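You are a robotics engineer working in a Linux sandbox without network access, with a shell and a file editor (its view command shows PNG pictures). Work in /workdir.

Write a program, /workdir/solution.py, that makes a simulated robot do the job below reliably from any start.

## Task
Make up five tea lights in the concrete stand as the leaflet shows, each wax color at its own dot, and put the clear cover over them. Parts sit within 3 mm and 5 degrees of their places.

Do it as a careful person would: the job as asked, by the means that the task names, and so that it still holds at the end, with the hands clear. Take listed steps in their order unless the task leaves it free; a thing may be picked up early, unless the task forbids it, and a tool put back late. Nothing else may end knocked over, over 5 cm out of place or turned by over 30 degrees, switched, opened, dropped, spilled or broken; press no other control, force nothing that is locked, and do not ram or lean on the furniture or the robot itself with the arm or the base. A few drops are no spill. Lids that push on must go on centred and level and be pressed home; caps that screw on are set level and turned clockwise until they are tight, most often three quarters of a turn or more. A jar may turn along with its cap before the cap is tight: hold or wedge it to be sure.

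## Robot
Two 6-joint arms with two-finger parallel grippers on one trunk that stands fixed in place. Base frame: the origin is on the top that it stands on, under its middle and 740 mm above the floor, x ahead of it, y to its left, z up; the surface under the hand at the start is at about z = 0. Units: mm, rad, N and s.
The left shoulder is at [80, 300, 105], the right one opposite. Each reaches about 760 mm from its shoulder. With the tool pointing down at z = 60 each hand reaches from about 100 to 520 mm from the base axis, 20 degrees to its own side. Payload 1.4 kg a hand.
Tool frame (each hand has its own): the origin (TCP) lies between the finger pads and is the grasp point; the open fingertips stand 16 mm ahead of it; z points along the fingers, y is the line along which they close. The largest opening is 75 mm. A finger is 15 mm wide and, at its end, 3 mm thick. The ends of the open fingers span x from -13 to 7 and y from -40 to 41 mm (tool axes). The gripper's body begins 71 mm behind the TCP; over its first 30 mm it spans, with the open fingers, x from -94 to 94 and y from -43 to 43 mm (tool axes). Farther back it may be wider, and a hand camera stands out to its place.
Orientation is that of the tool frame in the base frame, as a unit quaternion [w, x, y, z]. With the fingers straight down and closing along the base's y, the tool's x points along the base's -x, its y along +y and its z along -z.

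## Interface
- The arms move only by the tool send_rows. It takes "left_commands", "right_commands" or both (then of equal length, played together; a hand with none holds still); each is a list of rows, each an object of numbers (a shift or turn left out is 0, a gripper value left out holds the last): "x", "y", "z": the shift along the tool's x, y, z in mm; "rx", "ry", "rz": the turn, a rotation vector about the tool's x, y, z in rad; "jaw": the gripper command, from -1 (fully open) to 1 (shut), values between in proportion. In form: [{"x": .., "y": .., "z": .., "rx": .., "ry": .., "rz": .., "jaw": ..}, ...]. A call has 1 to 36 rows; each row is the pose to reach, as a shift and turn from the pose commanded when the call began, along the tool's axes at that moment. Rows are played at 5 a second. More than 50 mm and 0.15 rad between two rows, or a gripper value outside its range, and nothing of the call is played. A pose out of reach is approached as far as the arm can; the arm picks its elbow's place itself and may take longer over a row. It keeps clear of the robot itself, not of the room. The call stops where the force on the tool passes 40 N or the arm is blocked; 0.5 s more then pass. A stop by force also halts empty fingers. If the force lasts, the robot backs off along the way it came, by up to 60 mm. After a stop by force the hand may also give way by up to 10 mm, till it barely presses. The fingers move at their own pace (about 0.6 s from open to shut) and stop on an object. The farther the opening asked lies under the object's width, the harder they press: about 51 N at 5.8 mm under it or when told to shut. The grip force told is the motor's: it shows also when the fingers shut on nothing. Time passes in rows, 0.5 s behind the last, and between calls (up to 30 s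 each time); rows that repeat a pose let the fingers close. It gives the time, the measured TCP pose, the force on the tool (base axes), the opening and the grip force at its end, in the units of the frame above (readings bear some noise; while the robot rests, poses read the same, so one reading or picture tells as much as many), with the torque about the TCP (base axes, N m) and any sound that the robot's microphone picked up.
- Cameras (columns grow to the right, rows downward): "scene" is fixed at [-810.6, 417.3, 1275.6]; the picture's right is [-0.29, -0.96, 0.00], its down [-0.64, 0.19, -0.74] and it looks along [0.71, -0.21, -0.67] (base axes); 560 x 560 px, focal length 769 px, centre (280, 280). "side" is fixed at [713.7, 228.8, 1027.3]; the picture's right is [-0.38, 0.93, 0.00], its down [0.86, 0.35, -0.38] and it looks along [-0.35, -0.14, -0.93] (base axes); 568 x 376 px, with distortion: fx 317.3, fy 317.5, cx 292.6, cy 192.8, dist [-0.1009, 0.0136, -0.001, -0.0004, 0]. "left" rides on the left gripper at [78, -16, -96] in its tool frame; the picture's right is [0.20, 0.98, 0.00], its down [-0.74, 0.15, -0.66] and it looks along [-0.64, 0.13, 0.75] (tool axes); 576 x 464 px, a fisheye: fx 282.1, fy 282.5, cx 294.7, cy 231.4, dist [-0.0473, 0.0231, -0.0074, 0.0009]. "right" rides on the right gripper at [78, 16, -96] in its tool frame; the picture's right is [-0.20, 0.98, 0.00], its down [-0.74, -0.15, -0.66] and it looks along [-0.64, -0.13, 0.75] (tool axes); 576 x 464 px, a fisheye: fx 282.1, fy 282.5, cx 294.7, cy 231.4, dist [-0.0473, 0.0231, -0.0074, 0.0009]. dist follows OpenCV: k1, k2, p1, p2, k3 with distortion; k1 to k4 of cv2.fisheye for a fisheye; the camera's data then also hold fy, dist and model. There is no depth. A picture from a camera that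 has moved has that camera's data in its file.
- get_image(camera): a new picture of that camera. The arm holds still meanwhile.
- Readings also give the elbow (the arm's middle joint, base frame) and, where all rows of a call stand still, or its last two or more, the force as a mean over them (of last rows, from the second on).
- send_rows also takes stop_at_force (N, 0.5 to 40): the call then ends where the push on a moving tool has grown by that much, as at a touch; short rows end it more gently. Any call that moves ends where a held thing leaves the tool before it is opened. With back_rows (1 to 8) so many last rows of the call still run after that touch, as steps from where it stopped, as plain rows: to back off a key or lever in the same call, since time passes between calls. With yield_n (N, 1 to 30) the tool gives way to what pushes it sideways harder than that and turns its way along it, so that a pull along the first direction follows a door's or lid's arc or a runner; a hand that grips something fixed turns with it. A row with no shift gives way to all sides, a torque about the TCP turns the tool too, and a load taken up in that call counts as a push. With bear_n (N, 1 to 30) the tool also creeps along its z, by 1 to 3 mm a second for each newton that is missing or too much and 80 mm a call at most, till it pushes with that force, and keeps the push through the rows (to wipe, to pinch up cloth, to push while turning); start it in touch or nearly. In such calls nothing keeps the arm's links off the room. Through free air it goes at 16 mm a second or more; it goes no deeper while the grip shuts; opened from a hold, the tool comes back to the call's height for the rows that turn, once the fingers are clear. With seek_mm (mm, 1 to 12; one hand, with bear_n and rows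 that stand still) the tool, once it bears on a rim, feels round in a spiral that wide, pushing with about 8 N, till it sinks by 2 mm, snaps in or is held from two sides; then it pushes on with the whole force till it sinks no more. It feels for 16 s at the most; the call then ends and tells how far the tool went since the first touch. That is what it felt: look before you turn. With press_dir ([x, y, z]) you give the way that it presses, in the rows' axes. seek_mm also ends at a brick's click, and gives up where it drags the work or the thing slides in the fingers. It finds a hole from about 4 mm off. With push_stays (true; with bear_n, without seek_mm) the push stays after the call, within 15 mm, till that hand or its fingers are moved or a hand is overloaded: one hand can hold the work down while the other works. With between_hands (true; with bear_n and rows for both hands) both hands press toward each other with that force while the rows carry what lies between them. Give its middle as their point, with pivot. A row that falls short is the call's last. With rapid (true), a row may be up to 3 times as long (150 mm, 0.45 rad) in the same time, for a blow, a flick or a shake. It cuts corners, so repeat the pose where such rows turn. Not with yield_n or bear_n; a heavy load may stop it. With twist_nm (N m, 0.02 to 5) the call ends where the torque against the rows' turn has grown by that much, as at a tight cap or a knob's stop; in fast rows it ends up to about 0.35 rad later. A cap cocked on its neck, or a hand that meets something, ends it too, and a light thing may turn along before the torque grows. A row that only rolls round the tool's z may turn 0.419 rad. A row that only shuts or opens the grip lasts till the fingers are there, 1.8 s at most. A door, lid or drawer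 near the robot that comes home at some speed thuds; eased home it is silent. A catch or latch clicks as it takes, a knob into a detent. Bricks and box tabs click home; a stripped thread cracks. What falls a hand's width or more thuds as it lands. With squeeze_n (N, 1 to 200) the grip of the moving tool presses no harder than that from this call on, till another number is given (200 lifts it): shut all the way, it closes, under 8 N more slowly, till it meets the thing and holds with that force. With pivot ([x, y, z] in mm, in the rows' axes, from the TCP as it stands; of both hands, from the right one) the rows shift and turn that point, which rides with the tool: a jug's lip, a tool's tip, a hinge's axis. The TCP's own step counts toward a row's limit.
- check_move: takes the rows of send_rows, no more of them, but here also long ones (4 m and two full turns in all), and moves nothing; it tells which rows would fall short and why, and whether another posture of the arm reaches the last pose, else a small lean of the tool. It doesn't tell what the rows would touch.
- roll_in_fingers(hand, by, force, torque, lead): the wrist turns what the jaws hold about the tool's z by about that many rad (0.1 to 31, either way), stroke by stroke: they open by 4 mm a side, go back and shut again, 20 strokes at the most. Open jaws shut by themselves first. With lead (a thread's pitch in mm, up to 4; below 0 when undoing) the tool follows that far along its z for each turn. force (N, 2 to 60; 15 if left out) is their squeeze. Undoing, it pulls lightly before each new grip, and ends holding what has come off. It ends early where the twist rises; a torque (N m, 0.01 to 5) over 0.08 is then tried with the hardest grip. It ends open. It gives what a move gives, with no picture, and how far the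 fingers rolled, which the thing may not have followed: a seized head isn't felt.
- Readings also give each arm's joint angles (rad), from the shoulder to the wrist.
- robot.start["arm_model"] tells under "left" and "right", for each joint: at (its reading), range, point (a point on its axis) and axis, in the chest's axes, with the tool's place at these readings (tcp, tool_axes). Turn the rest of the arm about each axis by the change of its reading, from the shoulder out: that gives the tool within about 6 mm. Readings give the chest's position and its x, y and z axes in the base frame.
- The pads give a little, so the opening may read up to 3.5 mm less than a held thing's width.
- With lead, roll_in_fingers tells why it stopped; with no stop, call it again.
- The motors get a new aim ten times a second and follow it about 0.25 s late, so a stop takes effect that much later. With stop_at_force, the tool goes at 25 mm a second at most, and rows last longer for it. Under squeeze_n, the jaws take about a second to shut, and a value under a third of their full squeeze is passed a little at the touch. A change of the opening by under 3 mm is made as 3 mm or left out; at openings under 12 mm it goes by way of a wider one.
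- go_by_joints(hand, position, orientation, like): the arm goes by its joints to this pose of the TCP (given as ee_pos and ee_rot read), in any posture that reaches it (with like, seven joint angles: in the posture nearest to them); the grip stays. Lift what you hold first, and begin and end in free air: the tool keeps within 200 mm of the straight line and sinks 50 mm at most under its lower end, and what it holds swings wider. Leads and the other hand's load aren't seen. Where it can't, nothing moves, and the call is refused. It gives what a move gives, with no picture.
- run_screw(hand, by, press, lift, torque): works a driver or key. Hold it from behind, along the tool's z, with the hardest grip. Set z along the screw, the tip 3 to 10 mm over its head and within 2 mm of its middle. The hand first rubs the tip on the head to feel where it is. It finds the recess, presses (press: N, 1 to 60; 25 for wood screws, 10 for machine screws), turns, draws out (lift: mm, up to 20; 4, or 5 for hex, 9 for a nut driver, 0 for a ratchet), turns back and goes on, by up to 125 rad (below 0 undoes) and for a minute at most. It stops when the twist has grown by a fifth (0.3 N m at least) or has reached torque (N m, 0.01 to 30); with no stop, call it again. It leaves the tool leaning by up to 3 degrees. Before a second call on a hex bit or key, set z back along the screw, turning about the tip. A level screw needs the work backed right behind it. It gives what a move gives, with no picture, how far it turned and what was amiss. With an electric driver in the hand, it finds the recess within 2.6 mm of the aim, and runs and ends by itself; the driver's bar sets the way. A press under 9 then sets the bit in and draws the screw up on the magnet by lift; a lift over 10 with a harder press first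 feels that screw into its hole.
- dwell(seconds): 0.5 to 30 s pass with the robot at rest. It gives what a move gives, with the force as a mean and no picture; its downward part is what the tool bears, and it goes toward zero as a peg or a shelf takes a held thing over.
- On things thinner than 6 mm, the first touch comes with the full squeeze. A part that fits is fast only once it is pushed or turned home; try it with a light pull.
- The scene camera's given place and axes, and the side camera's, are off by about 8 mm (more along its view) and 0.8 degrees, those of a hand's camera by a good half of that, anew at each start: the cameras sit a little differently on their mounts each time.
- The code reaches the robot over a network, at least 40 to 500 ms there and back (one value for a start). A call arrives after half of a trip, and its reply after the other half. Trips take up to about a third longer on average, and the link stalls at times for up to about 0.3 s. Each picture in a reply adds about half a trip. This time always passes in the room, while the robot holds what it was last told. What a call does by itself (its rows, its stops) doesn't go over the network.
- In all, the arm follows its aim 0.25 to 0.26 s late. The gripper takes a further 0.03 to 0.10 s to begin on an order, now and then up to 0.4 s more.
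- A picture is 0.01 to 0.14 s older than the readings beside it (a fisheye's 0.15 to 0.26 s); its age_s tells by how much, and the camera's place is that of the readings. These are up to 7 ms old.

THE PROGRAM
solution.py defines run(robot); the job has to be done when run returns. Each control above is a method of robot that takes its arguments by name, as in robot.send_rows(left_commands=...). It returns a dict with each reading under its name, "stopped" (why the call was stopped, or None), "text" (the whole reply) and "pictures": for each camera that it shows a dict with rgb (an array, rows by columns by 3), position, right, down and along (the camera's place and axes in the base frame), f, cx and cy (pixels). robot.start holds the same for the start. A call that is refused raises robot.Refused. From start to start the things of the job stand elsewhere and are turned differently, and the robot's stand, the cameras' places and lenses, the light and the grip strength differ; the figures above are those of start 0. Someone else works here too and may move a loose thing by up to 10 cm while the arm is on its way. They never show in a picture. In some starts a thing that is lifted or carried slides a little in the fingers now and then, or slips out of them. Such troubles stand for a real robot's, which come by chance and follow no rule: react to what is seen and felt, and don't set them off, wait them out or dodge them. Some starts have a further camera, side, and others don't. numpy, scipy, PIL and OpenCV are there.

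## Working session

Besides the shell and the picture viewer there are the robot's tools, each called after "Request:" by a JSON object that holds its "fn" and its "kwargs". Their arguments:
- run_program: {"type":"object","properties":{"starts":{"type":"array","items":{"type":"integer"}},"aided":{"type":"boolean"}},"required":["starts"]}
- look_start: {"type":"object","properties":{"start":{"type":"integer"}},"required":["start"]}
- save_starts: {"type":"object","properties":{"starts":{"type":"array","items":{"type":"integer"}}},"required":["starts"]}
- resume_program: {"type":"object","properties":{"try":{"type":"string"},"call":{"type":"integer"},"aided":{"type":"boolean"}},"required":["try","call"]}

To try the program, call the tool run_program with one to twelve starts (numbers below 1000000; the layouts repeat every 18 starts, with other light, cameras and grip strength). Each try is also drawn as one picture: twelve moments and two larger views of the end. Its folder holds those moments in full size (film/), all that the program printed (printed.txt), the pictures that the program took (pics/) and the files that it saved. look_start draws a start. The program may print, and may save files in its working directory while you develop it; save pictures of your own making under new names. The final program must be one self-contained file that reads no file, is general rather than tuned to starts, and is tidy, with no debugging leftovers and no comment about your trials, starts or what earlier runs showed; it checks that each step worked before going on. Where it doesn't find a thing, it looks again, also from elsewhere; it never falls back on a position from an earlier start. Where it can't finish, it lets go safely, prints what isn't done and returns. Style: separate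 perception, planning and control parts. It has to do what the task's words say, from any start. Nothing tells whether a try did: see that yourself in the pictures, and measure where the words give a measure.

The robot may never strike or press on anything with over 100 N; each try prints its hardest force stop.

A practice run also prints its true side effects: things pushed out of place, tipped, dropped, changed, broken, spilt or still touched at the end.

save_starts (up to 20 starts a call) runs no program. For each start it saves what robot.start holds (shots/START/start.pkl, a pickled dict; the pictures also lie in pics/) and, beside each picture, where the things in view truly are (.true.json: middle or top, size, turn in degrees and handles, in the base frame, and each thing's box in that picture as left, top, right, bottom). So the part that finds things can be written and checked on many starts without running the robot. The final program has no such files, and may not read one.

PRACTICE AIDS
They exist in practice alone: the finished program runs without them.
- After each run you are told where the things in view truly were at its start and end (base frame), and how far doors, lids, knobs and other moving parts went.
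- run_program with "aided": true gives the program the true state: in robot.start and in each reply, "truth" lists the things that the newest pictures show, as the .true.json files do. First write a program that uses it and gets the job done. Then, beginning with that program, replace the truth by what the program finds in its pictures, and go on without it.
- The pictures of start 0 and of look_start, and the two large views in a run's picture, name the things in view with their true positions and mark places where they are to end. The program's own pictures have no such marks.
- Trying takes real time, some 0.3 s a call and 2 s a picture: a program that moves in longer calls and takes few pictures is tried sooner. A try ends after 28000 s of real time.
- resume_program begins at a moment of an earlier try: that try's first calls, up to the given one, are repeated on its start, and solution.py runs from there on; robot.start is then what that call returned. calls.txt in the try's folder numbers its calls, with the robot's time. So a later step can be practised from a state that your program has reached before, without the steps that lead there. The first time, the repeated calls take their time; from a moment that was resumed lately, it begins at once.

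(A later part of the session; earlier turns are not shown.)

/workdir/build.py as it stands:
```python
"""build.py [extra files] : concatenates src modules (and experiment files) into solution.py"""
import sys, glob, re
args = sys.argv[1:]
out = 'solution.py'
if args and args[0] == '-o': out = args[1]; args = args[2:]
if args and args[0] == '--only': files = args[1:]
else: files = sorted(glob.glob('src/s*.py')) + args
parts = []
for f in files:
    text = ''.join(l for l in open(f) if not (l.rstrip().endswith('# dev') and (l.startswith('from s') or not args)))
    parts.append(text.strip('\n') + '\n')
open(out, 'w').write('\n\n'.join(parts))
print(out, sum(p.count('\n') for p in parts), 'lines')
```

```bash
cd /workdir && cat src/s6_planning.py src/s6_transfers.py
```

```text
from s5_sight import *  # dev
# ======================================================================================
# Planning, part 1: clearances, routes and viewpoints
# ======================================================================================

TALLEST = 43.0  # a wick in the stand
TRAVEL_GAP = 12.0
SELF_GAP = 22.0  # the robot keeps up to this far from itself, and stalls rather than come nearer
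UNREACHABLE = -1000.0


def other(hand):
    return HANDS[1 - HANDS.index(hand)]


def sphere_gaps(centres, radii, others, other_radii):
    """The least gap between each batch entry's spheres and some other spheres."""
    squares = (centres**2).sum(-1)[..., None] + (others**2).sum(-1) - 2.0 * centres @ others.T
    return ((np.sqrt(np.maximum(squares, 0.0)) - other_radii).min(-1) - radii).min(-1)


def fixture_gaps(leaflet, centres, radii):
    """The least gap between each batch entry's spheres and the table, the leaflet, the wall behind it and the mast."""
    beside = leaflet.local(centres)
    wall = LEAFLET[2, 1] + 25.0 - beside[..., 1] - 0.08 * np.abs(beside[..., 0])
    gaps = np.min([centres[..., 2], leaflet_distance(beside) - 5.0, wall], 0) - radii
    return np.minimum(gaps.min(-1), sphere_gaps(centres, radii, *mast_spheres()) - 5.0)


def stance(hand, angle, out, height, pitch=0.0, roll=0.0):
    """A TCP pose by its bearing from the arm's base, its lean outward and its roll."""
    return Pose(ARM_BASE[hand] + out * heading(angle) + height * UP, tool_axes(angle, pitch) @ turn(2, roll))


@cache
def rest_pose(leaflet, hand):
    """A folded posture that leaves the middle of the table to the other arm."""
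    outward = 1.0 if hand == "left" else -1.0
    poses = [stance(hand, outward * angle, 200.0, 170.0, 0.12) for angle in np.arange(0.9, -1.0, -0.05)]
    return max(poses, key=lambda pose: min(fixture_gaps(leaflet, *robot_spheres(hand, inverse(hand, pose), column=False)), 25.0))


class Space:
    """What one arm has to keep clear of, with the opening and the load (spheres) that it has.

    The other arm is taken to be where it is, or at rest if the move is planned `ahead`.
    """

    def __init__(self, scene, hand, opening, load=None, without=(), ahead=False):
        self.scene, self.hand = scene, hand
        self.cylinders, self.boxes = scene.solids(without)
        q = inverse(other(hand), rest_pose(scene.leaflet, other(hand))) if ahead else scene.estimate.joints(other(hand))
        self.other_arm = robot_spheres(other(hand), q)
        self.centres, self.radii = gripper_spheres(hand, opening)
        if load is not None:
            self.centres, self.radii = np.vstack([self.centres, load[0]]), np.r_[self.radii, load[1]]

    def angles(self, poses):
        return self.scene.estimate.angles_for(self.hand, poses)

    def margins(self, poses):
        """How far the joints are from their limits, both as they will read and as they truly stand."""
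        return np.minimum(joint_margin(self.angles(poses)), joint_margin(inverse(self.hand, poses)))

    def gaps(self, poses):
        """The least room left at each of a batch of TCP poses."""
        q = self.angles(poses)
        gaps, reached = np.full(len(q), UNREACHABLE), self.margins(poses) > 0.0
        if reached.any():
            gaps[reached] = self._gaps(poses[reached], q[reached])
        return gaps

    def _gaps(self, poses, q):
        arm, arm_radii = arm_spheres(self.hand, q)
        gripper = self.centres @ poses.R.transpose(0, 2, 1) + poses.p[:, None]
        centres, radii = np.concatenate([arm, gripper], 1), np.r_[arm_radii, self.radii]
        gaps = [gripper[..., 2]]
        for x, y, top, radius in self.cylinders:
            gaps.append(box_distance(np.stack([norm(gripper[..., :2] - [x, y]) - radius, gripper[..., 2] - top], -1)))
        for pose, top in self.boxes:
            gaps.append(box_distance(np.abs(pose.local(gripper)) - [*OUTLINE, top]))
        own_arm = (norm(gripper[:, :, None] - arm[:, None, :8]) - arm_radii[:8] - self.radii[:, None]).min((1, 2))
        own_base = np.minimum(sphere_gaps(centres[:, 11:], radii[11:], *column_spheres(self.hand)),
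                              sphere_gaps(gripper, self.radii, ARM_BASE[self.hand][None], np.array([62.0])))
        itself = np.minimum(own_arm, own_base - 8.0)
        return np.min([(np.min(gaps, 0) - self.radii).min(1), fixture_gaps(self.scene.leaflet, centres, radii),
                       np.maximum(itself - SELF_GAP, itself / 3.0), sphere_gaps(centres, radii, *self.other_arm) - SELF_GAP], 0)


def sweep(hand, start, goal, step):
    """Poses that lead from start to goal round the arm's base, each within a row of the last."""
    (turn_from, out_from), (turn_to, out_to) = bearing(hand, start.p), bearing(hand, goal.p)
    axes = turn(2, -turn_from) @ start.R
    spin = to_rotvec(turn(2, -turn_to) @ goal.R @ axes.T)
    roll = inverse(hand, goal)[5] - inverse(hand, start)[5]
    if abs(roll) > 0.8 * np.pi and (spin @ axes[:, 2]) * roll < 0:
        spin -= 2 * np.pi * unit(spin)
    swing = turn_to - turn_from
    length = norm(np.array([swing * max(out_from, out_to), out_to - out_from, goal.p[2] - start.p[2]]))
    count = int(max(length / step, (abs(swing) + norm(spin)) / 0.135)) + 1
    poses = []
    for share in np.arange(1, count + 1) / count:
        angle = turn_from + share * swing
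        place = ARM_BASE[hand] + (out_from + share * (out_to - out_from)) * heading(angle)
        height = start.p[2] + share * (goal.p[2] - start.p[2])
        poses.append(Pose(at_height(place, height), turn(2, angle) @ from_rotvec(share * spin) @ axes))
    return poses


def leant(space, pose):
    """The pose, leant outward as far as the joints need."""
    if space.margins(pose) > 0.0:
        return pose
    across = heading(bearing(space.hand, pose.p)[0] - np.pi / 2)
    poses = batch([Pose(pose.p, from_rotvec(lean * across) @ pose.R) for lean in np.arange(0.0, 0.8, 0.02)])
    return poses[np.argmax(space.margins(poses) > 0.005)]


def detours(space, start, goal):
    """Lists of poses to pass between start and goal, the lowest and most direct first."""
    def stop_over(pose, height, reach=np.inf):
        angle, out = bearing(space.hand, pose.p)
        return leant(space, Pose(at_height(ARM_BASE[space.hand] + min(out, reach) * heading(angle), height), pose.R))

    def lifted(pose):
        """The farther the arm is stretched, the more it sags and swings on its way."""
        lowest = (pose(space.centres)[:, 2] - space.radii).min()
        lift = TALLEST + TRAVEL_GAP + 0.12 * max(bearing(space.hand, pose.p)[1] - 330.0, 0.0) - lowest
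        return stop_over(pose, pose.p[2] + lift) if lift > 2.0 else pose

    first, last = lifted(start), lifted(goal)
    top, swing = max(first.p[2], last.p[2]), turn(2, bearing(space.hand, goal.p)[0] - bearing(space.hand, start.p)[0])
    yield [first, last]
    for rise in (0.0, 20.0, 50.0, 100.0, 170.0):
        for reach in (np.inf, 500.0, 380.0, 260.0):
            stops = [stop_over(pose, top + rise, reach) for pose in (start, goal)]
            yield [first, *stops, last]
            yield stops
        yield [first, stop_over(Pose(goal.p, swing @ start.R), top + rise), last]
        yield [first, stop_over(Pose(start.p, swing.T @ goal.R), top + rise), last]
    yield []


def route(space, start, goal, step=30.0):
    """Poses of a clear way from start to goal, or None."""
    ends = np.maximum(space.gaps(batch([start, goal])), -60.0)
    if ends[1] < -6.0:
        return None
    best, best_spare = None, -TRAVEL_GAP / 2
    for stops in detours(space, start, goal):
        poses = [leant(space, pose) for origin, stop in itertools.pairwise([start, *stops, goal])
                 if norm(origin.step_to(stop)) > 1e-3 for pose in sweep(space.hand, origin, stop, step)] or [goal]
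        way = batch(poses)
        needed = np.minimum(ends[0] + 0.15 * norm(way.p - start.p), ends[1] + 0.15 * norm(way.p - goal.p))
        spare = (space.gaps(way) - np.minimum(needed - 1.0, TRAVEL_GAP)).min()
        if spare >= 0.0:
            return poses
        if spare > best_spare:
            best, best_spare = poses, spare
    return best


def viewpoints(scene, hands, interest, count):
    """For each hand, poses that show most of the cells of interest, above all those seldom seen."""
    rings = [(170.0, 110.0, -0.25), (230.0, 115.0, -0.12), (340.0, 125.0, 0.1), (430.0, 140.0, 0.27),
             (520.0, 140.0, 0.5), (600.0, 130.0, 0.72)]
    cells, worth = CELLS[interest > 0], interest[interest > 0]
    choices, shown = [], []
    for hand in hands:
        space, camera = Space(scene, hand, FULL_OPENING, ahead=True), scene.estimate.camera(hand)
        poses = batch([leant(space, stance(hand, angle, *ring, roll))
                       for ring in rings for angle in np.arange(-2.1, 2.11, 0.21) for roll in (-1.2, -0.5, 0.0, 0.5, 1.2)])
        for index in np.flatnonzero(space.gaps(poses) > 25.0):
            eye = poses[index] @ scene.estimate.seat(hand)
            halfway = scene.leaflet.local((cells + eye.p) / 2)
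            choices.append((hand, poses[index]))
            shown.append(shows_well(scene.open_view[hand], camera.at(eye), cells) & (leaflet_distance(halfway) > 0.0))
    chosen = {hand: [] for hand in hands}
    shown = np.array(shown, float)
    for _ in range(count if choices else 0):
        best = np.argmax(shown @ worth)
        if shown[best] @ worth > 0.0:
            chosen[choices[best][0]].append(choices[best][1])
            worth = worth * (1.0 - 0.65 * shown[best])
            shown[best] = 0.0
    return {hand: sorted(poses, key=lambda pose: bearing(hand, pose.p)[0]) for hand, poses in chosen.items()}
from s6_planning import *  # dev
# ======================================================================================
# Planning, part 2: how to take hold of a part and where to put it
# ======================================================================================

# A cup is pinched by its wall, as it would buckle if it were squeezed across.
WALL = 19.3
OPEN_FOR = {"cup": 17.0, "wick": 20.0, "wax": 50.0, "cover": FULL_OPENING}
RELEASE_TO = {"cup": 13.0, "wick": 13.0, "wax": 43.0, "cover": 72.0}
BITE = {"cup": 9.0, "wick": 7.0, "wax": 7.0, "cover": 20.0}  # how far below a part's top the fingertips go
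DEEP_BITE = {"cup": 11.0, "wick": 11.0, "wax": 12.0}  # the same, where it goes down on the table again
RELEASE_HEIGHT = {"cup": 12.5, "wick": 12.8, "wax": 22.0, "cover": LEDGE}  # of a part's foot, in the stand
AIM_HEIGHT = {"cup": 23.0, "wick": 24.0, "wax": 47.0, "cover": 26.0}  # where it is lined up
CARRY_HEIGHT = {"cup": 42.0, "wick": 48.0, "wax": 54.0, "cover": 52.0}  # where it comes in over the stand
TIPPING_DIP = 9.0  # how far the hand sinks as it tips a cup that is too far for an upright hold
YAWS = np.radians(np.arange(0.0, 360.0, 12.0))
PITCHES = np.radians(np.arange(-15.0, 50.0, 3.0))
NO_WAY = 1000.0


@dataclass
class Transfer:
    """One hand takes a part at `hold`, the TCP's pose from the part's foot."""
    hand: str
    hold: Pose
    cost: float
    spot: np.ndarray = None  # a place on the table, if the part can't go straight into the stand


def holds(kind, hand, bite, yaws=YAWS, along=0.0):
    """TCP poses relative to a part's foot, for each pitch and yaw."""
    pitch, yaw = grid(PITCHES, yaws).reshape(-1, 2).T
    axes = tool_axes(yaw, pitch)
    middle = np.stack([-2.0 + 4.0 * np.clip(pitch / 0.5, -1.0, 1.0), 0.0 * pitch, FINGERTIP - 0.4 + 0.0 * pitch], -1)
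    if kind == "cup":
        middle[:, 1] = -WALL if hand == "left" else WALL
        along = -2.0 * (1.0 - pitch[:, None] / 0.37)
    return Pose((HEIGHT[kind] - bite) * UP + along * heading(yaw) - (axes @ middle[..., None])[..., 0], axes)


def far_holds(toward):
    """TCP poses that reach farthest: one finger over a cup's near rim, the other outside under it."""
    pitch, yaw, roll = grid(np.radians(np.arange(30.0, 67.0, 2.0)), toward + np.linspace(-0.3, 0.3, 7), [-1.0, 1.0]).reshape(-1, 3).T
    axes = tool_axes(yaw, pitch) @ turn(2, roll * np.pi / 2)
    lower_tip = np.stack([-1.5 + 0.0 * roll, -np.sign(axes[:, 2, 1]) * OPEN_FOR["cup"] / 2, FINGERTIP + 0.0 * roll], -1)
    return Pose(7.0 * UP - (WALL + 2.5) * heading(yaw) - (axes @ lower_tip[..., None])[..., 0], axes)


def tipping_pull(hold):
    """The level pull on a cup's rim that tips it till its wall lies between the pads of a far hold."""
    slope = np.arcsin(np.abs(hold.R[..., 2, 1:2]))
    return -HEIGHT["cup"] * np.sin(slope - 0.35) * unit(hold.R[..., 2] * [1.0, 1.0, 0.0])


def turned(hold, yaws):
    return Pose(turn(2, yaws) @ hold.p, turn(2, yaws) @ hold.R)


def backed_off(poses, distance):
    """Poses drawn back, halfway between along the fingers and straight up."""
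    return poses.shifted(distance * unit(UP - poses.R[..., 2]))


def load_spheres(kind, pose):
    """Spheres that cover a part with its foot at `pose` in the tool frame."""
    if kind == "cover":
        centres, radius = grid(np.linspace(-112.0, 112.0, 12), [-15.0, 15.0], [15.0, 28.0]).reshape(-1, 3), 17.0
    elif kind == "wick":
        centres, radius = np.vstack([circle(3.0 * UP, 4.0, BRIGHT, 4).points, 12.0 * UP]), 4.0
    else:
        centres, radius = circle(HEIGHT[kind] / 2 * UP, RADIUS[kind] - 10.0, BRIGHT, 6).points, 12.0
    return pose(centres), np.full(len(centres), radius)


def pose_costs(space, stages, least_gap=1.5):
    """How awkward a move through the stages is, for each entry of the batches."""
    gaps = np.min([space.gaps(poses) for poses in stages], 0)
    q = np.array([space.angles(poses) for poses in stages])
    margins = np.min([space.margins(poses) for poses in stages], 0)
    strain = np.maximum(0.1 - margins, 0.0) * 8.0 + np.maximum(0.7 - q[..., 2], 0.0).max(0) * 3.0
    return np.where(gaps > least_gap, 0.3 * np.maximum(7.0 - gaps, 0.0) + strain + 0.1 * np.abs(q[0, :, 5]), NO_WAY)


def table_costs(scene, hand, thing, place, hold):
    """Costs of having the open fingers round a part that stands at a place on the table."""
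    space = Space(scene, hand, OPEN_FOR[thing.kind], without=[thing], ahead=True)
    return pose_costs(space, [backed_off(hold.shifted(place), distance) for distance in (0.0, 15.0, 32.0)])


def repeat_costs(hand, thing, hold):
    """Costs of holds that are like those that have failed."""
    unlike = [((hold.R - failed.R) ** 2).sum((1, 2)) for name, failed in thing.tried if name == hand]
    return sum(1.0 + 4.0 * np.exp(-2.0 * difference) for difference in unlike)


def eye_height(scene, hand, poses):
    return (poses.p + poses.R @ scene.estimate.seat(hand).p)[:, 2]


def take_costs(scene, hand, thing, place, hold):
    """Costs of taking a part from a place on the table. A low camera sees it badly."""
    failures = repeat_costs(hand, thing, hold) if norm(place - thing.place) < 1.0 else 0.0
    return table_costs(scene, hand, thing, place, hold) + 0.4 * np.maximum(52.0 - eye_height(scene, hand, hold), 0.0) + failures


def far_costs(scene, hand, cup, hold):
    """Costs of taking a cup by far holds. The hand ends nearer, and so low that things stand taller beside it."""
    space = Space(scene, hand, OPEN_FOR["cup"], without=[cup], ahead=True)
    space.cylinders[:, 2] += TIPPING_DIP
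    crowding = np.minimum(pose_costs(space, [hold.shifted(cup.place + tipping_pull(hold))]), 4.0)
    return take_costs(scene, hand, cup, cup.place, hold) + crowding + 6.0 * (1.0 + hold.R[:, 2, 2])


def blindness(scene, hand, poses):
    """How little of the stand the hand's camera sees past its fingers and their load, at each TCP pose."""
    marks = scene.one("stand").pose(grid(np.linspace(-120.0, 120.0, 11), [-24.0, 24.0], [HEIGHT["stand"]]).reshape(-1, 3))
    local = scene.estimate.seat(hand).local((marks - poses.p[:, None]) @ poses.R)
    view = scene.busy_view[hand]
    shown = (view.colours(view.camera.pixels(local), view.clear) > 0) * np.minimum(130.0 / norm(local), 1.0) ** 2
    return np.maximum(1.0 - shown.sum(1) / 8.0, 0.0)


def pocket_costs(scene, hand, kind, pocket, hold):
    space = Space(scene, hand, RELEASE_TO[kind], without=scene.stacks[pocket], ahead=True)
    heights = (RELEASE_HEIGHT[kind], AIM_HEIGHT[kind], max(AIM_HEIGHT[kind], 36.0))
    stages = [hold.shifted(scene.pocket(pocket) + height * UP) for height in heights]
    return pose_costs(space, stages) + 3.0 * blindness(scene, hand, stages[1])


def cover_costs(scene, hand, hold):
    space = Space(scene, hand, FULL_OPENING, without=scene.of_kind("cover"), ahead=True)
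    return pose_costs(space, [hold.shifted(scene.one("stand").place + height * UP) for height in (LEDGE, CARRY_HEIGHT["cover"] - 4.0)])


def join(hand, hold, take, put, pitch_cost, spot=None):
    """The cheapest transfer, given the costs of taking and of putting by pitch and yaw."""
    take, put = take.reshape(len(PITCHES), -1), put.reshape(len(PITCHES), -1)
    costs = take.min(1) + put.min(1) + pitch_cost * np.abs(PITCHES + 0.05)
    best = costs.argmin()
    return Transfer(hand, hold[best * take.shape[1] + take[best].argmin()], costs[best], spot)


def cheapest(transfers):
    return min(transfers, key=lambda transfer: transfer.cost)


def free_spots(scene, thing, hands):
    """Free places on the table in easy reach of the hands, well apart, the best first."""
    spots = np.reshape([place for place in scene.bare_places() if norm(place - thing.place) > 40.0], (-1, 3))
    room = np.array([scene.room(spot, thing) for spot in spots])
    stretch = np.max([np.abs(norm(spots - ARM_BASE[hand]) - 350.0) for hand in hands], 0)
    costs = np.maximum(65.0 - room, 0.0) * 4.0 + np.maximum(stretch - 50.0, 0.0) * 1.5 + 0.1 * norm(spots - thing.place)
    chosen = []
    for index in np.argsort(costs):
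        if room[index] > RADIUS[thing.kind] + 15.0 and all(norm(spots[index] - spot) > 40.0 for spot in chosen):
            chosen.append(spots[index])
    return chosen


def plan_transfer(scene, thing, pocket):
    """The best way to bring a round part to a pocket: straight, or first to a spot on the table."""
    kind = thing.kind
    hold, deep = ({hand: holds(kind, hand, bite[kind]) for hand in HANDS} for bite in (BITE, DEEP_BITE))
    puts = {hand: pocket_costs(scene, hand, kind, pocket, hold[hand]) for hand in HANDS}

    def straight(hand, place):
        return join(hand, hold[hand], take_costs(scene, hand, thing, place, hold[hand]), puts[hand], 8.0)

    best = cheapest([straight(hand, thing.place) for hand in HANDS])
    putter = min(HANDS, key=lambda hand: join(hand, hold[hand], 0.0 * puts[hand], puts[hand], 8.0).cost)
    for hand in HANDS if best.cost > 5.0 else ():
        take = take_costs(scene, hand, thing, thing.place, deep[hand])
        far = far_holds(bearing(hand, thing.place)[0])
        stretch = far_costs(scene, hand, thing, far) if kind == "cup" else [NO_WAY]
        for spot in free_spots(scene, thing, {hand, putter})[:4] if min(*take, *stretch) < NO_WAY else []:
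            first = cheapest([join(hand, deep[hand], take, table_costs(scene, hand, thing, spot, deep[hand]), 1.0, spot),
                              Transfer(hand, far[np.argmin(stretch)], np.min(stretch) + 2.0, spot)])
            first.cost += 2.5 + straight(putter, spot).cost
            best = cheapest([best, first])
    return best if best.cost < NO_WAY else None


def plan_cover(scene, cover):
    """The best way to bring the cover over the stand, held as near its middle as can be."""
    ends, transfers = np.array([0.0, np.pi]), []
    for hand, along in itertools.product(HANDS, (0.0, -12.0, 12.0, -25.0, 25.0, -45.0, 45.0)):
        space = Space(scene, hand, FULL_OPENING, without=[cover], ahead=True)
        hold, fitted = (holds("cover", hand, BITE["cover"], thing.pose.yaw + ends, along) for thing in (cover, scene.one("stand")))
        take = pose_costs(space, [hold.shifted(cover.place + rise * UP) for rise in (0.0, 8.0)])
        take += repeat_costs(hand, cover, hold) + 0.06 * abs(along) + 0.3 * np.maximum(100.0 - eye_height(scene, hand, hold), 0.0)
        transfers.append(join(hand, hold, take, cover_costs(scene, hand, fitted), 3.0))
    best = cheapest(transfers)
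    return best if best.cost < NO_WAY else None


def plan_put(scene, hand, hold, pocket):
    """The best yaw for the carried part in its pocket, or for the cover on the stand; None if there is none."""
    if pocket == ON_TOP:
        yaws = scene.one("stand").pose.yaw + np.array([0.0, np.pi])
        costs = cover_costs(scene, hand, turned(hold, yaws))
    else:
        yaws, costs = YAWS, pocket_costs(scene, hand, scene.carried.kind, pocket, turned(hold, YAWS))
    return yaws[costs.argmin()] if costs.min() < NO_WAY else None


def plan_set_down(scene, hand, hold, spot=None):
    """A pose on the table for the carried part: at a spot, else at another free one or where it came from."""
    thing = scene.carried
    spots = [] if thing.kind == "cover" else [spot] * (spot is not None) + free_spots(scene, thing, [hand])[:12]
    for place in spots:
        costs = table_costs(scene, hand, thing, place, turned(hold, YAWS))
        if costs.min() < NO_WAY and scene.room(place) > RADIUS[thing.kind] + 10.0:
            return on_table(*place[:2], YAWS[costs.argmin()])
    return thing.pose
```

```bash
cd /workdir && cat src/s5_scene.py src/s5_sight.py
```

```text
from s4_estimate import *  # dev
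# ======================================================================================
# Perception, part 5: the map of the table
# ======================================================================================

LAYERS = ("cup", "wick", "wax")  # what goes into each pocket, in this order
ON_TOP = "top"  # stands for a pocket where the cover's place is meant
FOUND, ABSENT, UNCLEAR = "found", "absent", "unclear"
GONE = 2  # so many looks in a row must lack a thing
WIDEST = {"cup": 18.0, "wick": 20.0, "wax": 45.0, "stand": 36.0, "cover": 20.0}  # how far off a thing is still known again
ROUND_FREEDOM = [5.0, 5.0, 2.0, 0.004, 0.004, 0.001]
LONG_FREEDOM = [5.0, 5.0, 5.0, 0.03, 0.03, 0.05]
CELLS = grid(np.arange(-100.0, 860.0, 25.0), np.arange(-700.0, 760.0, 25.0), [0.0])[:, :, 0]


@dataclass
class Shot:
    """A hand camera's view, with the posture that it was taken in."""
    hand: str
    q: np.ndarray
    slack: float
    view: View
    with_leaflet: np.ndarray  # the view's mask as it is with the leaflet left in


class Scene:
    """What is known of the things on the table, and of the parts in the stand."""

    def __init__(self, start, estimate):
        self.estimate = estimate
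        self.things = []
        self.stacks = {pocket: [] for pocket in [*range(len(POCKETS)), ON_TOP]}  # the parts in the stand, from the bottom up
        self.dots = np.zeros((len(POCKETS), len(HUES)))  # votes for the colour of each pocket's dot
        self.carried = None
        self.open_view, self.busy_view = {}, {}  # what each camera can see, with its hand open or holding a part
        for hand in HANDS:
            picture, tool = start["pictures"][hand], estimate.tool(hand)
            estimate.sight(hand, None, fit_fingers(View(picture, estimate.camera(hand)), tool, start[hand + "_opening"]))
            self.open_view[hand], self.busy_view[hand] = (View(picture, estimate.camera(hand)) for _ in range(2))
            self.open_view[hand].hide_gripper(estimate.tool(hand), FULL_OPENING)
            self.busy_view[hand].hide_spheres(estimate.tool(hand)([[0.0, 0.0, FINGERTIP]]), [28.0])
            for opening in (0.0, 35.0):
                self.busy_view[hand].hide_gripper(estimate.tool(hand), opening)
        overviews = {name: self._masked(picture, name if name in HANDS else None, FULL_OPENING)
                     for name, picture in start["pictures"].items()}
        self.leaflet = None
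        self.place_leaflet(list(overviews.values()))
        self.looks, self.grey_looks = np.zeros(CELLS.shape[:2]), np.zeros(CELLS.shape[:2])
        self.table = self._table_cells(overviews["scene"])

    def _table_cells(self, view):
        """The cells in reach that an overview doesn't show to be off the table."""
        view.hide_leaflet(self.leaflet, 10.0)
        maybe = (~view.shows(CELLS) | is_grey(view, CELLS, 0.3)).astype(np.uint8)
        in_reach = np.min([norm(CELLS - ARM_BASE[hand]) for hand in HANDS], 0) < 800.0
        beside = self.leaflet.local(CELLS)
        return (cv2.dilate(maybe, np.ones((3, 3))) > 0) & in_reach & (leaflet_distance(beside) > 0.0) & (beside[..., 1] < 130.0)

    def place_leaflet(self, views):
        robot = np.vstack([robot_spheres(hand, self.estimate.joints(hand))[0] for hand in HANDS])
        self.leaflet = find_leaflet(views, robot, self.leaflet)

    def _masked(self, picture, carrier, opening):
        view = View(picture, self.estimate.camera(carrier) if carrier else Camera(picture))
        view.hide_mast()
        for hand in HANDS:
            if hand == carrier:
                view.hide_gripper(self.estimate.tool(hand), opening)
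                view.hide_spheres(*column_spheres(hand))
            else:
                centres, radii = robot_spheres(hand, self.estimate.joints(hand))
                view.hide_spheres(centres, radii + 8.0)
        return view

    def shot(self, hand, picture, opening):
        view = self._masked(picture, hand, opening)
        shot = Shot(hand, self.estimate.q[hand], self.estimate.slack[hand], view, view.clear.copy())
        view.hide_leaflet(self.leaflet, 8.0)
        return shot

    # ---- what the map tells

    def of_kind(self, kind):
        """The things of a kind on the table, save those that are missed at their places."""
        return [thing for thing in self.things if thing.kind == kind and thing.misses < GONE]

    def one(self, kind):
        return next(iter(self.of_kind(kind)), None)

    @property
    def filled(self):
        return [len(self.stacks[pocket]) for pocket in range(len(POCKETS))]

    @property
    def seated(self):
        return [part for parts in self.stacks.values() for part in parts]

    def pockets_without(self, kind):
        pockets = range(len(POCKETS)) if kind in LAYERS else [ON_TOP]
        return [pocket for pocket in pockets if all(part.kind != kind for part in self.stacks[pocket])]

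    def lacking(self, kind):
        """How many more things of a kind there should be on the table."""
        wanted = 1 if kind == "stand" else len(self.pockets_without(kind))
        return wanted - len(self.of_kind(kind)) - (self.carried is not None and self.carried.kind == kind)

    def middle(self, pocket):
        return self.one("stand").pose([0.0 if pocket == ON_TOP else POCKETS[pocket], 0.0, 0.0])

    def pocket(self, pocket):
        """Where the next part goes: the middle of the pocket, or of the cup in it."""
        return at_height(self.stacks[pocket][0].place, 0.0) if self.stacks[pocket] else self.middle(pocket)

    def pockets_for(self, thing):
        """The pockets that lack a part; a wax blank has only the one with its colour."""
        pockets = self.pockets_without(thing.kind)
        if thing.kind == "wax":
            blanks = [thing] + [blank for blank in self.of_kind("wax") if blank is not thing]
            likeness = unit(np.array([blank.votes for blank in blanks])) @ unit(self.dots[pockets]).T
            pockets = [pockets[k] for row, k in zip(*linear_sum_assignment(-likeness)) if row == 0 and likeness[0, k] > 0.3]
        return pockets

    def solids(self, without=()):
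        """Upright cylinders (x, y, top, radius) and boxes (pose, top) that stand for all but some things."""
        things = [thing for thing in self.things + self.seated if thing not in without]
        cylinders = [(*(thing.place + HEIGHT[thing.kind] * UP), 2.5 if thing.kind == "wick" else RADIUS[thing.kind] + 0.6)
                     for thing in things if thing.kind in RADIUS]
        return np.reshape(cylinders, (-1, 4)), [(thing.pose, HEIGHT[thing.kind]) for thing in things if thing.kind not in RADIUS]

    def room(self, place, without=None):
        """Distance of a place from the nearest known thing."""
        distances = [leaflet_distance(self.leaflet.local(place)) + 10.0, norm(place[:2]) - 45.0]
        for thing in self.things:
            local = thing.pose.local(place)[:2]
            if thing is not without and thing.misses < GONE:
                distances.append(norm(local) - RADIUS[thing.kind] if thing.kind in RADIUS else box_distance(np.abs(local) - OUTLINE))
        return min(distances)

    def bare_places(self):
        """Places with bare table all round."""
        bare = cv2.erode((self.grey_looks > 0.6 * self.looks).astype(np.uint8), np.ones((3, 3))) > 0
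        return [place for place in CELLS[bare] if place[0] > 120.0 and all(bearing(hand, place)[1] > 170.0 for hand in HANDS)]

    # ---- what the hands change

    def take(self, thing):
        self.things.remove(thing)
        self.carried, thing.tried = thing, []

    def put(self, pose):
        """The carried thing now stands on the table."""
        self.estimate.loosen(self.carried, 3.0, pose)
        self.things.append(self.carried)
        self.carried = None

    def lose(self, pose):
        """The carried thing has fallen from a pose, and has to be looked for."""
        self.carried.misses = GONE
        self.put(pose)

    def seat(self, pocket):
        """The carried part now sits in a pocket."""
        part = self.estimate.add(self.carried.kind, Pose(self.one("stand").pose.local(self.pocket(pocket))), 1.0)
        part.stand, self.carried = self.one("stand"), None
        self.stacks[pocket].append(part)
        self.estimate.loosen(part.stand, 0.3)
        return part

    def unseat(self, pocket, thing):
        """The top part of a pocket is out of it again, and counts as the carried thing that it was before."""
        self.stacks[pocket].pop()
        self.carried = thing

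    # ---- what the pictures tell

    def outline(self, kind, pose, eye, thing=None):
        """The edges of a thing at a pose that other things leave in sight, and their share of them all."""
        local_eye, seated = pose.local(eye), thing is not None and thing.stand is not None
        if kind in RADIUS:
            whole = part_outline(kind, local_eye, seated)
        else:
            whole = stand_outline(local_eye, self.filled) if kind == "stand" else cover_outline(local_eye)
        hiding = [(other.place + HEIGHT[other.kind] * UP, RADIUS[other.kind])
                  for other in self.of_kind("cup") + self.of_kind("wax") if other is not thing]
        if kind != "stand" and not seated and self.one("stand"):
            hiding += [(self.one("stand").pose([along, 0.0, 32.0 if self.seated else 18.0]), 27.0)
                       for along in np.linspace(-100.0, 100.0, 9)]
        part = unhidden(whole, local_eye, [(*pose.local(top), radius) for top, radius in hiding])
        return part, len(part) / max(len(whole), 1)

    def match(self, view, kind, pose, reach, thing=None):
        """Fits a thing within `reach` of a pose. Returns the verdict and the fit."""
        eye = view.camera.pose.p
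        distance, height = norm(eye - pose.p), eye[2] - pose.p[2]
        steep_enough = height > distance * (0.25 if distance < 200.0 else 0.4 if kind in RADIUS else 0.3)
        if distance > (240.0 if pose.p[2] and kind in RADIUS else 380.0 if kind == "wick" else 480.0) or not steep_enough:
            return UNCLEAR, None
        least = 0.45 if kind in RADIUS and thing else 0.55 if kind in RADIUS else 0.14 if thing and distance < 220.0 else 0.3
        outline, share = self.outline(kind, pose, eye, thing)
        if len(outline) < 8 or share * view.shows(pose(outline.points)).mean() < least:
            return UNCLEAR, None
        if kind in RADIUS:
            found = fit(view, outline, search(view, outline, pose, reach), ROUND_FREEDOM)
        else:
            pose = search(view, outline, pose, reach, reach / 250.0)
            found = fit(view, self.outline(kind, pose, eye, thing)[0], pose, LONG_FREEDOM, (4.0, 3.0, 2.0, 1.5))
        found.seen *= share
        if found.seen > least and self._bears_out(view, kind, found, thing):
            return self._judge_ends(view, found.pose, reach > 12.0) if kind == "stand" else FOUND, found
        plain = found.seen > (0.85 if kind in RADIUS else 0.5) and distance < 300.0 and height > 0.55 * distance
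        return ABSENT if plain and found.support < (0.55 if kind in ("wick", "wax") else 0.45) else UNCLEAR, found

    def _judge_ends(self, view, pose, mistakable):
        """The verdict on a stand by its ends, as the rest of it fits as well when it is a pocket off."""
        def end_fit(end, beyond):
            tried = pose @ Pose(end * beyond * heading(0.0))
            outline = stand_outline(tried.local(view.camera.pose.p), self.filled)
            return fit(view, outline[end * outline.points[:, 0] > 74.0], tried, [0.5] * 3 + [0.001] * 3, (2.0,))

        ends = {end: found.support for end in (-1.0, 1.0) if (found := end_fit(end, 0.0)).seen > 0.35}
        if min(ends.values(), default=1.0) < 0.25:
            return ABSENT
        rivals = {end: end_fit(end, POCKETS[3]) for end in ends if mistakable}
        margins = [ends[end] - rival.support for end, rival in rivals.items() if rival.seen > 0.35]
        return UNCLEAR if mistakable and min(margins, default=0.0) < 0.53 else FOUND

    @staticmethod
    def _bears_out(view, kind, found, thing):
        """Whether a fit is a thing of its kind. One that isn't expected has to look the part in more than its edges."""
        if kind == "wick" and thing and thing.stand:
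            return found.support > 0.58
        if kind == "wick":
            known = thing and thing.hits > 1.0 and norm(found.pose.p - thing.place) < 4.0
            stem = None if known else stem_contrast(view, found.pose)
            return found.support > (0.65 if known else 0.75) and (stem is None or stem > 0.06)
        if kind in RADIUS and not thing:
            top = found.pose(HEIGHT[kind] * UP)
            around = circle(top, RADIUS[kind] + 8.0, BRIGHT, 16).points
            if colour_votes(view, top, 10.0)[1] != (kind == "wax") or is_grey(view, around, 0.3).mean() < 0.4 * (kind == "cup"):
                return False
        if kind in RADIUS:
            return found.support > (0.55 if kind == "cup" else 0.7)
        return found.support > 0.6 and len(found.outline) > 25 and (kind == "stand" or found.weakest > 0.4)

    def track(self, shot, thing):
        """Looks for a thing at its place, and takes in what is seen."""
        view, estimate = shot.view, self.estimate
        view.camera = estimate.camera(shot.hand)
        scale = norm(view.camera.pose.p - thing.place) / view.camera.focal[0]
        reach = np.clip(3.5 * scale * estimate.doubt(shot.hand, thing) + 2.0, 4.0, WIDEST[thing.kind])
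        verdict, found = self.match(view, thing.kind, thing.pose, reach, thing)
        if verdict == FOUND and thing.votes.any() and reach > 12.0:
            votes = colour_votes(view, found.pose(HEIGHT["wax"] * UP), 10.0)[0]
            verdict = FOUND if unit(votes) @ unit(thing.votes) > 0.7 else UNCLEAR
        if verdict == FOUND and not self._take_in(shot, thing, found):
            verdict = UNCLEAR
            if found.support > 0.75 and found.seen > 0.4 and not thing.stand:
                estimate.loosen(thing, 3.0)
                verdict = FOUND if self._take_in(shot, thing, found) else UNCLEAR
        thing.misses += verdict == ABSENT
        return verdict

    def _take_in(self, shot, thing, found):
        view = shot.view
        if not self.estimate.sight(shot.hand, thing, found, 0.5 if thing.kind in ("cup", "cover") or thing.stand else 0.25):
            return False
        view.camera = self.estimate.camera(shot.hand)
        thing.hits += found.support * (200.0 / norm(view.camera.pose.p - thing.place)) ** 2
        thing.misses = 0
        if thing.kind == "wax":
            thing.votes += colour_votes(view, thing.place + HEIGHT["wax"] * UP, 10.0)[0]
        for pocket, level in enumerate(self.filled if thing.kind == "stand" else []):
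            if not level:
                self.dots[pocket] += colour_votes(view, thing.pose([POCKETS[pocket], 0.0, FLOOR]), 5.0)[0]
        return True

    def _enter(self, kind, pose, spread=40.0):
        """Puts a thing on the map. It is taken for the nearest one of its kind that is missed, if there is one."""
        missed = [thing for thing in self.things if thing.kind == kind and thing.misses >= GONE]
        if not missed:
            self.things.append(self.estimate.add(kind, pose, spread))
            return self.things[-1]
        thing = min(missed, key=lambda thing: norm(thing.place - pose.p))
        if norm(thing.place - pose.p) > 10.0:
            thing.tried = []
        self.estimate.loosen(thing, spread, pose)
        thing.votes, thing.hits, thing.misses = 0.0 * thing.votes, 0.0, 0
        return thing

    def discover(self, shot, kind):
        """Adds the things of a kind that a shot shows and the map lacks."""
        view = shot.view
        view.camera = self.estimate.camera(shot.hand)
        if kind == "stand":
            pose, score = stand_place(view)
            for old in [thing for thing in self.things if thing.kind == kind]:
                pose = on_table(*pose.p[:2], old.pose.yaw + wrap(pose.yaw - old.pose.yaw, np.pi))
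            verdict, found = self.match(view, kind, pose, 14.0) if score > (0.5 if self.seated else 0.7) else (UNCLEAR, None)
            if verdict == FOUND and found.support > 0.78:
                self.dots[np.equal(self.filled, 0)] = 0.0
                self._take_in(shot, self._enter(kind, found.pose), found)
            return
        for place in wax_places(view) if kind == "wax" else ring_places(view, kind):
            near = norm(place - view.camera.pose.p) < 400.0 and self.table[norm(CELLS - place) < 30.0].any()
            if near and self.room(place, self.one("cover")) > RADIUS[kind] - 5.0:
                verdict, found = self.match(view, kind, Pose(place), 6.0 if kind == "wax" else 2.0)
                if verdict == FOUND:
                    self._take_in(shot, self._enter(kind, found.pose), found)

    def replay(self, shots):
        """Goes through shots with each arm's posture recalled, and then returns to the present ones."""
        estimate = self.estimate
        present = {hand: (estimate.q[hand], estimate.slack[hand]) for hand in HANDS}
        for shot in shots:
            estimate.recall(shot.hand, shot.q, shot.slack)
            yield shot
            shot.view.shed()
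        for hand in HANDS:
            estimate.recall(hand, *present[hand])

    def update(self, shot):
        """Tracks all things in a shot, the easiest first. Returns the verdict on each."""
        order = ("stand", "wax", "wick", "cup", "cover")
        verdicts = {thing: self.track(shot, thing) for thing in sorted(self.things, key=lambda thing: order.index(thing.kind))}
        if self.one("stand"):
            in_sight = [part for parts in self.stacks.values() for part in parts
                        if part.kind == "cup" or part is parts[-1] and part.kind != "cover"]
            verdicts.update({part: self.track(shot, part) for part in in_sight})
        return verdicts

    def observe(self, shot):
        """Tracks what is on the map and adds what it lacks. Returns the verdict on each thing."""
        verdicts = self.update(shot)
        for kind in ("stand", *LAYERS):
            if self.lacking(kind) > 0 and (kind == "stand" or self.one("stand")):
                self.discover(shot, kind)
        return verdicts

    def survey(self, shots):
        """Fills the map from shots. Stand and wax, which can't be mistaken, first settle the arms' errors."""
        for kinds in (("stand",), ("wax",), ("cup", "wick")):
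            kinds = [kind for kind in kinds if self.lacking(kind) > 0]
            for shot in self.replay(shots if kinds else []):
                self.update(shot)
                for kind in kinds:
                    if kind != "stand" or self.lacking(kind):
                        self.discover(shot, kind)
        if self.lacking("cover"):
            missed = [thing for thing in self.things if thing.kind == "cover" and len(shots) < 10]
            area = (missed[0].place, 260.0) if missed else (CELLS[self.table].mean(0), 520.0)
            pose, score = cover_place([shot.view for shot in shots], *area)
            if score > 0.2:
                self._enter("cover", pose, 6.0)
        tally = Counter()
        for shot in self.replay(shots):
            for thing, verdict in self.update(shot).items():
                tally[thing] += (verdict == FOUND) - (verdict == ABSENT)
            shown = shows_well(shot.view, shot.view.camera, CELLS)
            self.looks += shown
            self.grey_looks += shown & is_grey(shot.view, CELLS, 0.55)
        self.things = [thing for thing in self.things if tally[thing] >= 0 or thing.kind == "stand"]
        for kind in LAYERS:
            for thing in sorted(self.of_kind(kind), key=lambda thing: thing.hits)[:max(-self.lacking(kind), 0)]:
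                self.things.remove(thing)
        if len(shots) > 15 and self.one("stand"):
            for shot in shots:
                shot.view.clear = shot.with_leaflet
            self.place_leaflet([shot.view for shot in shots])
from s5_scene import *  # dev
# ======================================================================================
# Perception, part 6: parts in the fingers
# ======================================================================================

PINCH = np.array([0.0, 0.0, 9.0])  # the point of the tool that a part turns about when it slides
# Takes the tool frame to one in which the pads lie level and x runs along the camera's line of sight.
PADS = Pose(R=turn(2, -0.93) @ turn(0, np.pi / 2))


@dataclass(eq=False)
class Load:
    """A part in the fingers. Its foot's pose is kept in the frame of the hand's camera."""
    kind: str
    seen: Pose
    attempts: int = 0  # how often it was brought to the stand

    def fit(self, view, seat, reach, depth):
        """Fits a round part that may have slid between the pads. The fit's pose is in the camera's frame."""
        view = view.through(PADS @ seat)
        foot = view.camera.pose @ self.seen
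        pivot = Pose(foot.local(PADS(PINCH)))
        outline = part_outline(self.kind, foot.local(view.camera.pose.p))
        outline.points = outline.points - pivot.p
        found = fit(view, outline, search(view, outline, foot @ pivot, reach, 0.2), [depth, reach, 0.4, 0.01, 0.01, 0.15])
        found.pose = view.camera.pose.inverse() @ found.pose @ pivot.inverse()
        return found

    def follow(self, view, seat):
        """Takes it in if a view plainly shows a round part to have slid."""
        if self.kind in RADIUS:
            found = self.fit(view, seat, 2.0, 0.15)
            if found.support > 0.82 and norm(found.pose.p - self.seen.p) > 1.7:
                self.seen = found.pose

    def hide(self, view):
        """Masks the part in a view of its hand's camera."""
        if self.kind in RADIUS:
            foot = circle(0.0 * UP, RADIUS[self.kind] + 1.0, BRIGHT, 24).points
            top = foot * (0.2 if self.kind == "wick" else 1.0) + HEIGHT[self.kind] * UP
            view.hide_hull((view.camera.pose @ self.seen)(np.vstack([foot, top])), 3)
```

```bash
cd /workdir && python3 build.py exp/dev.py && wc -l solution.py && python3 -c "import solution" && mkdir -p bak/c13 && cp src/*.py bak/c13/ && cat exp/dev.py
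```

```text
solution.py 2472 lines
2496 solution.py
import pickle, time, sys, traceback, os
class Recorder:
    """dev only: records replies (without pixels), the call stack and the program's beliefs"""
    def __init__(s, robot): s._r = robot; s.start = robot.start; s.Refused = robot.Refused; s.log = []; s.job = None
    def __getattr__(s, name):
        f = getattr(s._r, name)
        def call(**k):
            stack = []; fr = sys._getframe(1)
            while fr and fr.f_code.co_name != 'run': stack.append(fr.f_code.co_name); fr = fr.f_back
            if s.log and s.job: s.log[-1]['after'] = belief(s.job)
            t = time.time(); r = f(**k)
            slim = {n: v for n, v in r.items() if n not in ('pictures', 'text')}
            slim['pictures'] = {c: {n: v for n, v in p.items() if n != 'rgb'} for c, p in r.get('pictures', {}).items()}
            s.log.append(dict(name=name, args=k, reply=slim, tag='/'.join(stack[::-1]), t=t, dt=time.time() - t, cpu=time.process_time(), text=r.get('text', '') if r.get('stopped') else '')); return r
        return call
    def save(s): pickle.dump((s.start, s.log), open('rec.pkl', 'wb'))
def belief(job):
    sc = job.scene; e = sc.estimate; P = lambda T: (T.p, T.R)
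    return dict(tool={h: P(e.tool(h)) for h in HANDS}, cam={h: P(e.camera(h).pose) for h in HANDS}, filled=list(sc.filled), leaflet=P(sc.leaflet),
                things=[(t.kind, list(HUES)[t.votes.argmax()] if t.kind == 'wax' else None, np.r_[t.place[:2], t.pose.yaw], t.hits, t.misses) for t in sc.things],
                seated=[(t.kind, P(t.pose), e.mean[t.state].copy(), t.hits, t.misses) for t in sc.seated], doubt={h: job.hands[h].arm.doubt for h in HANDS},
                load=next(((h.load.kind, P(h.load.seen)) for h in job.hands.values() if h.load), None), opening={h: job.hands[h].arm.opening for h in HANDS})
_run, _init = run, Job.__init__
def run(robot):
    robot = Recorder(robot)
    def init(job, r): _init(job, r); robot.job = job
    Job.__init__ = init
    import builtins; globals()['print'] = lambda *a, **k: builtins.print(f'#{len(robot.log)}', *a, **k)
    t = time.time()
    try: _run(robot)
    except Exception: traceback.print_exc(limit=-4, file=sys.stdout)
    finally:
        if robot.log and robot.job: robot.log[-1]['after'] = belief(robot.job)
        robot.save(); import resource
        print(f'[{len(robot.log)} calls {time.time() - t:.0f}s cpu {time.process_time():.0f}s {resource.getrusage(0).ru_maxrss >> 10}MB {os.uname().nodename[:6]}]')
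```

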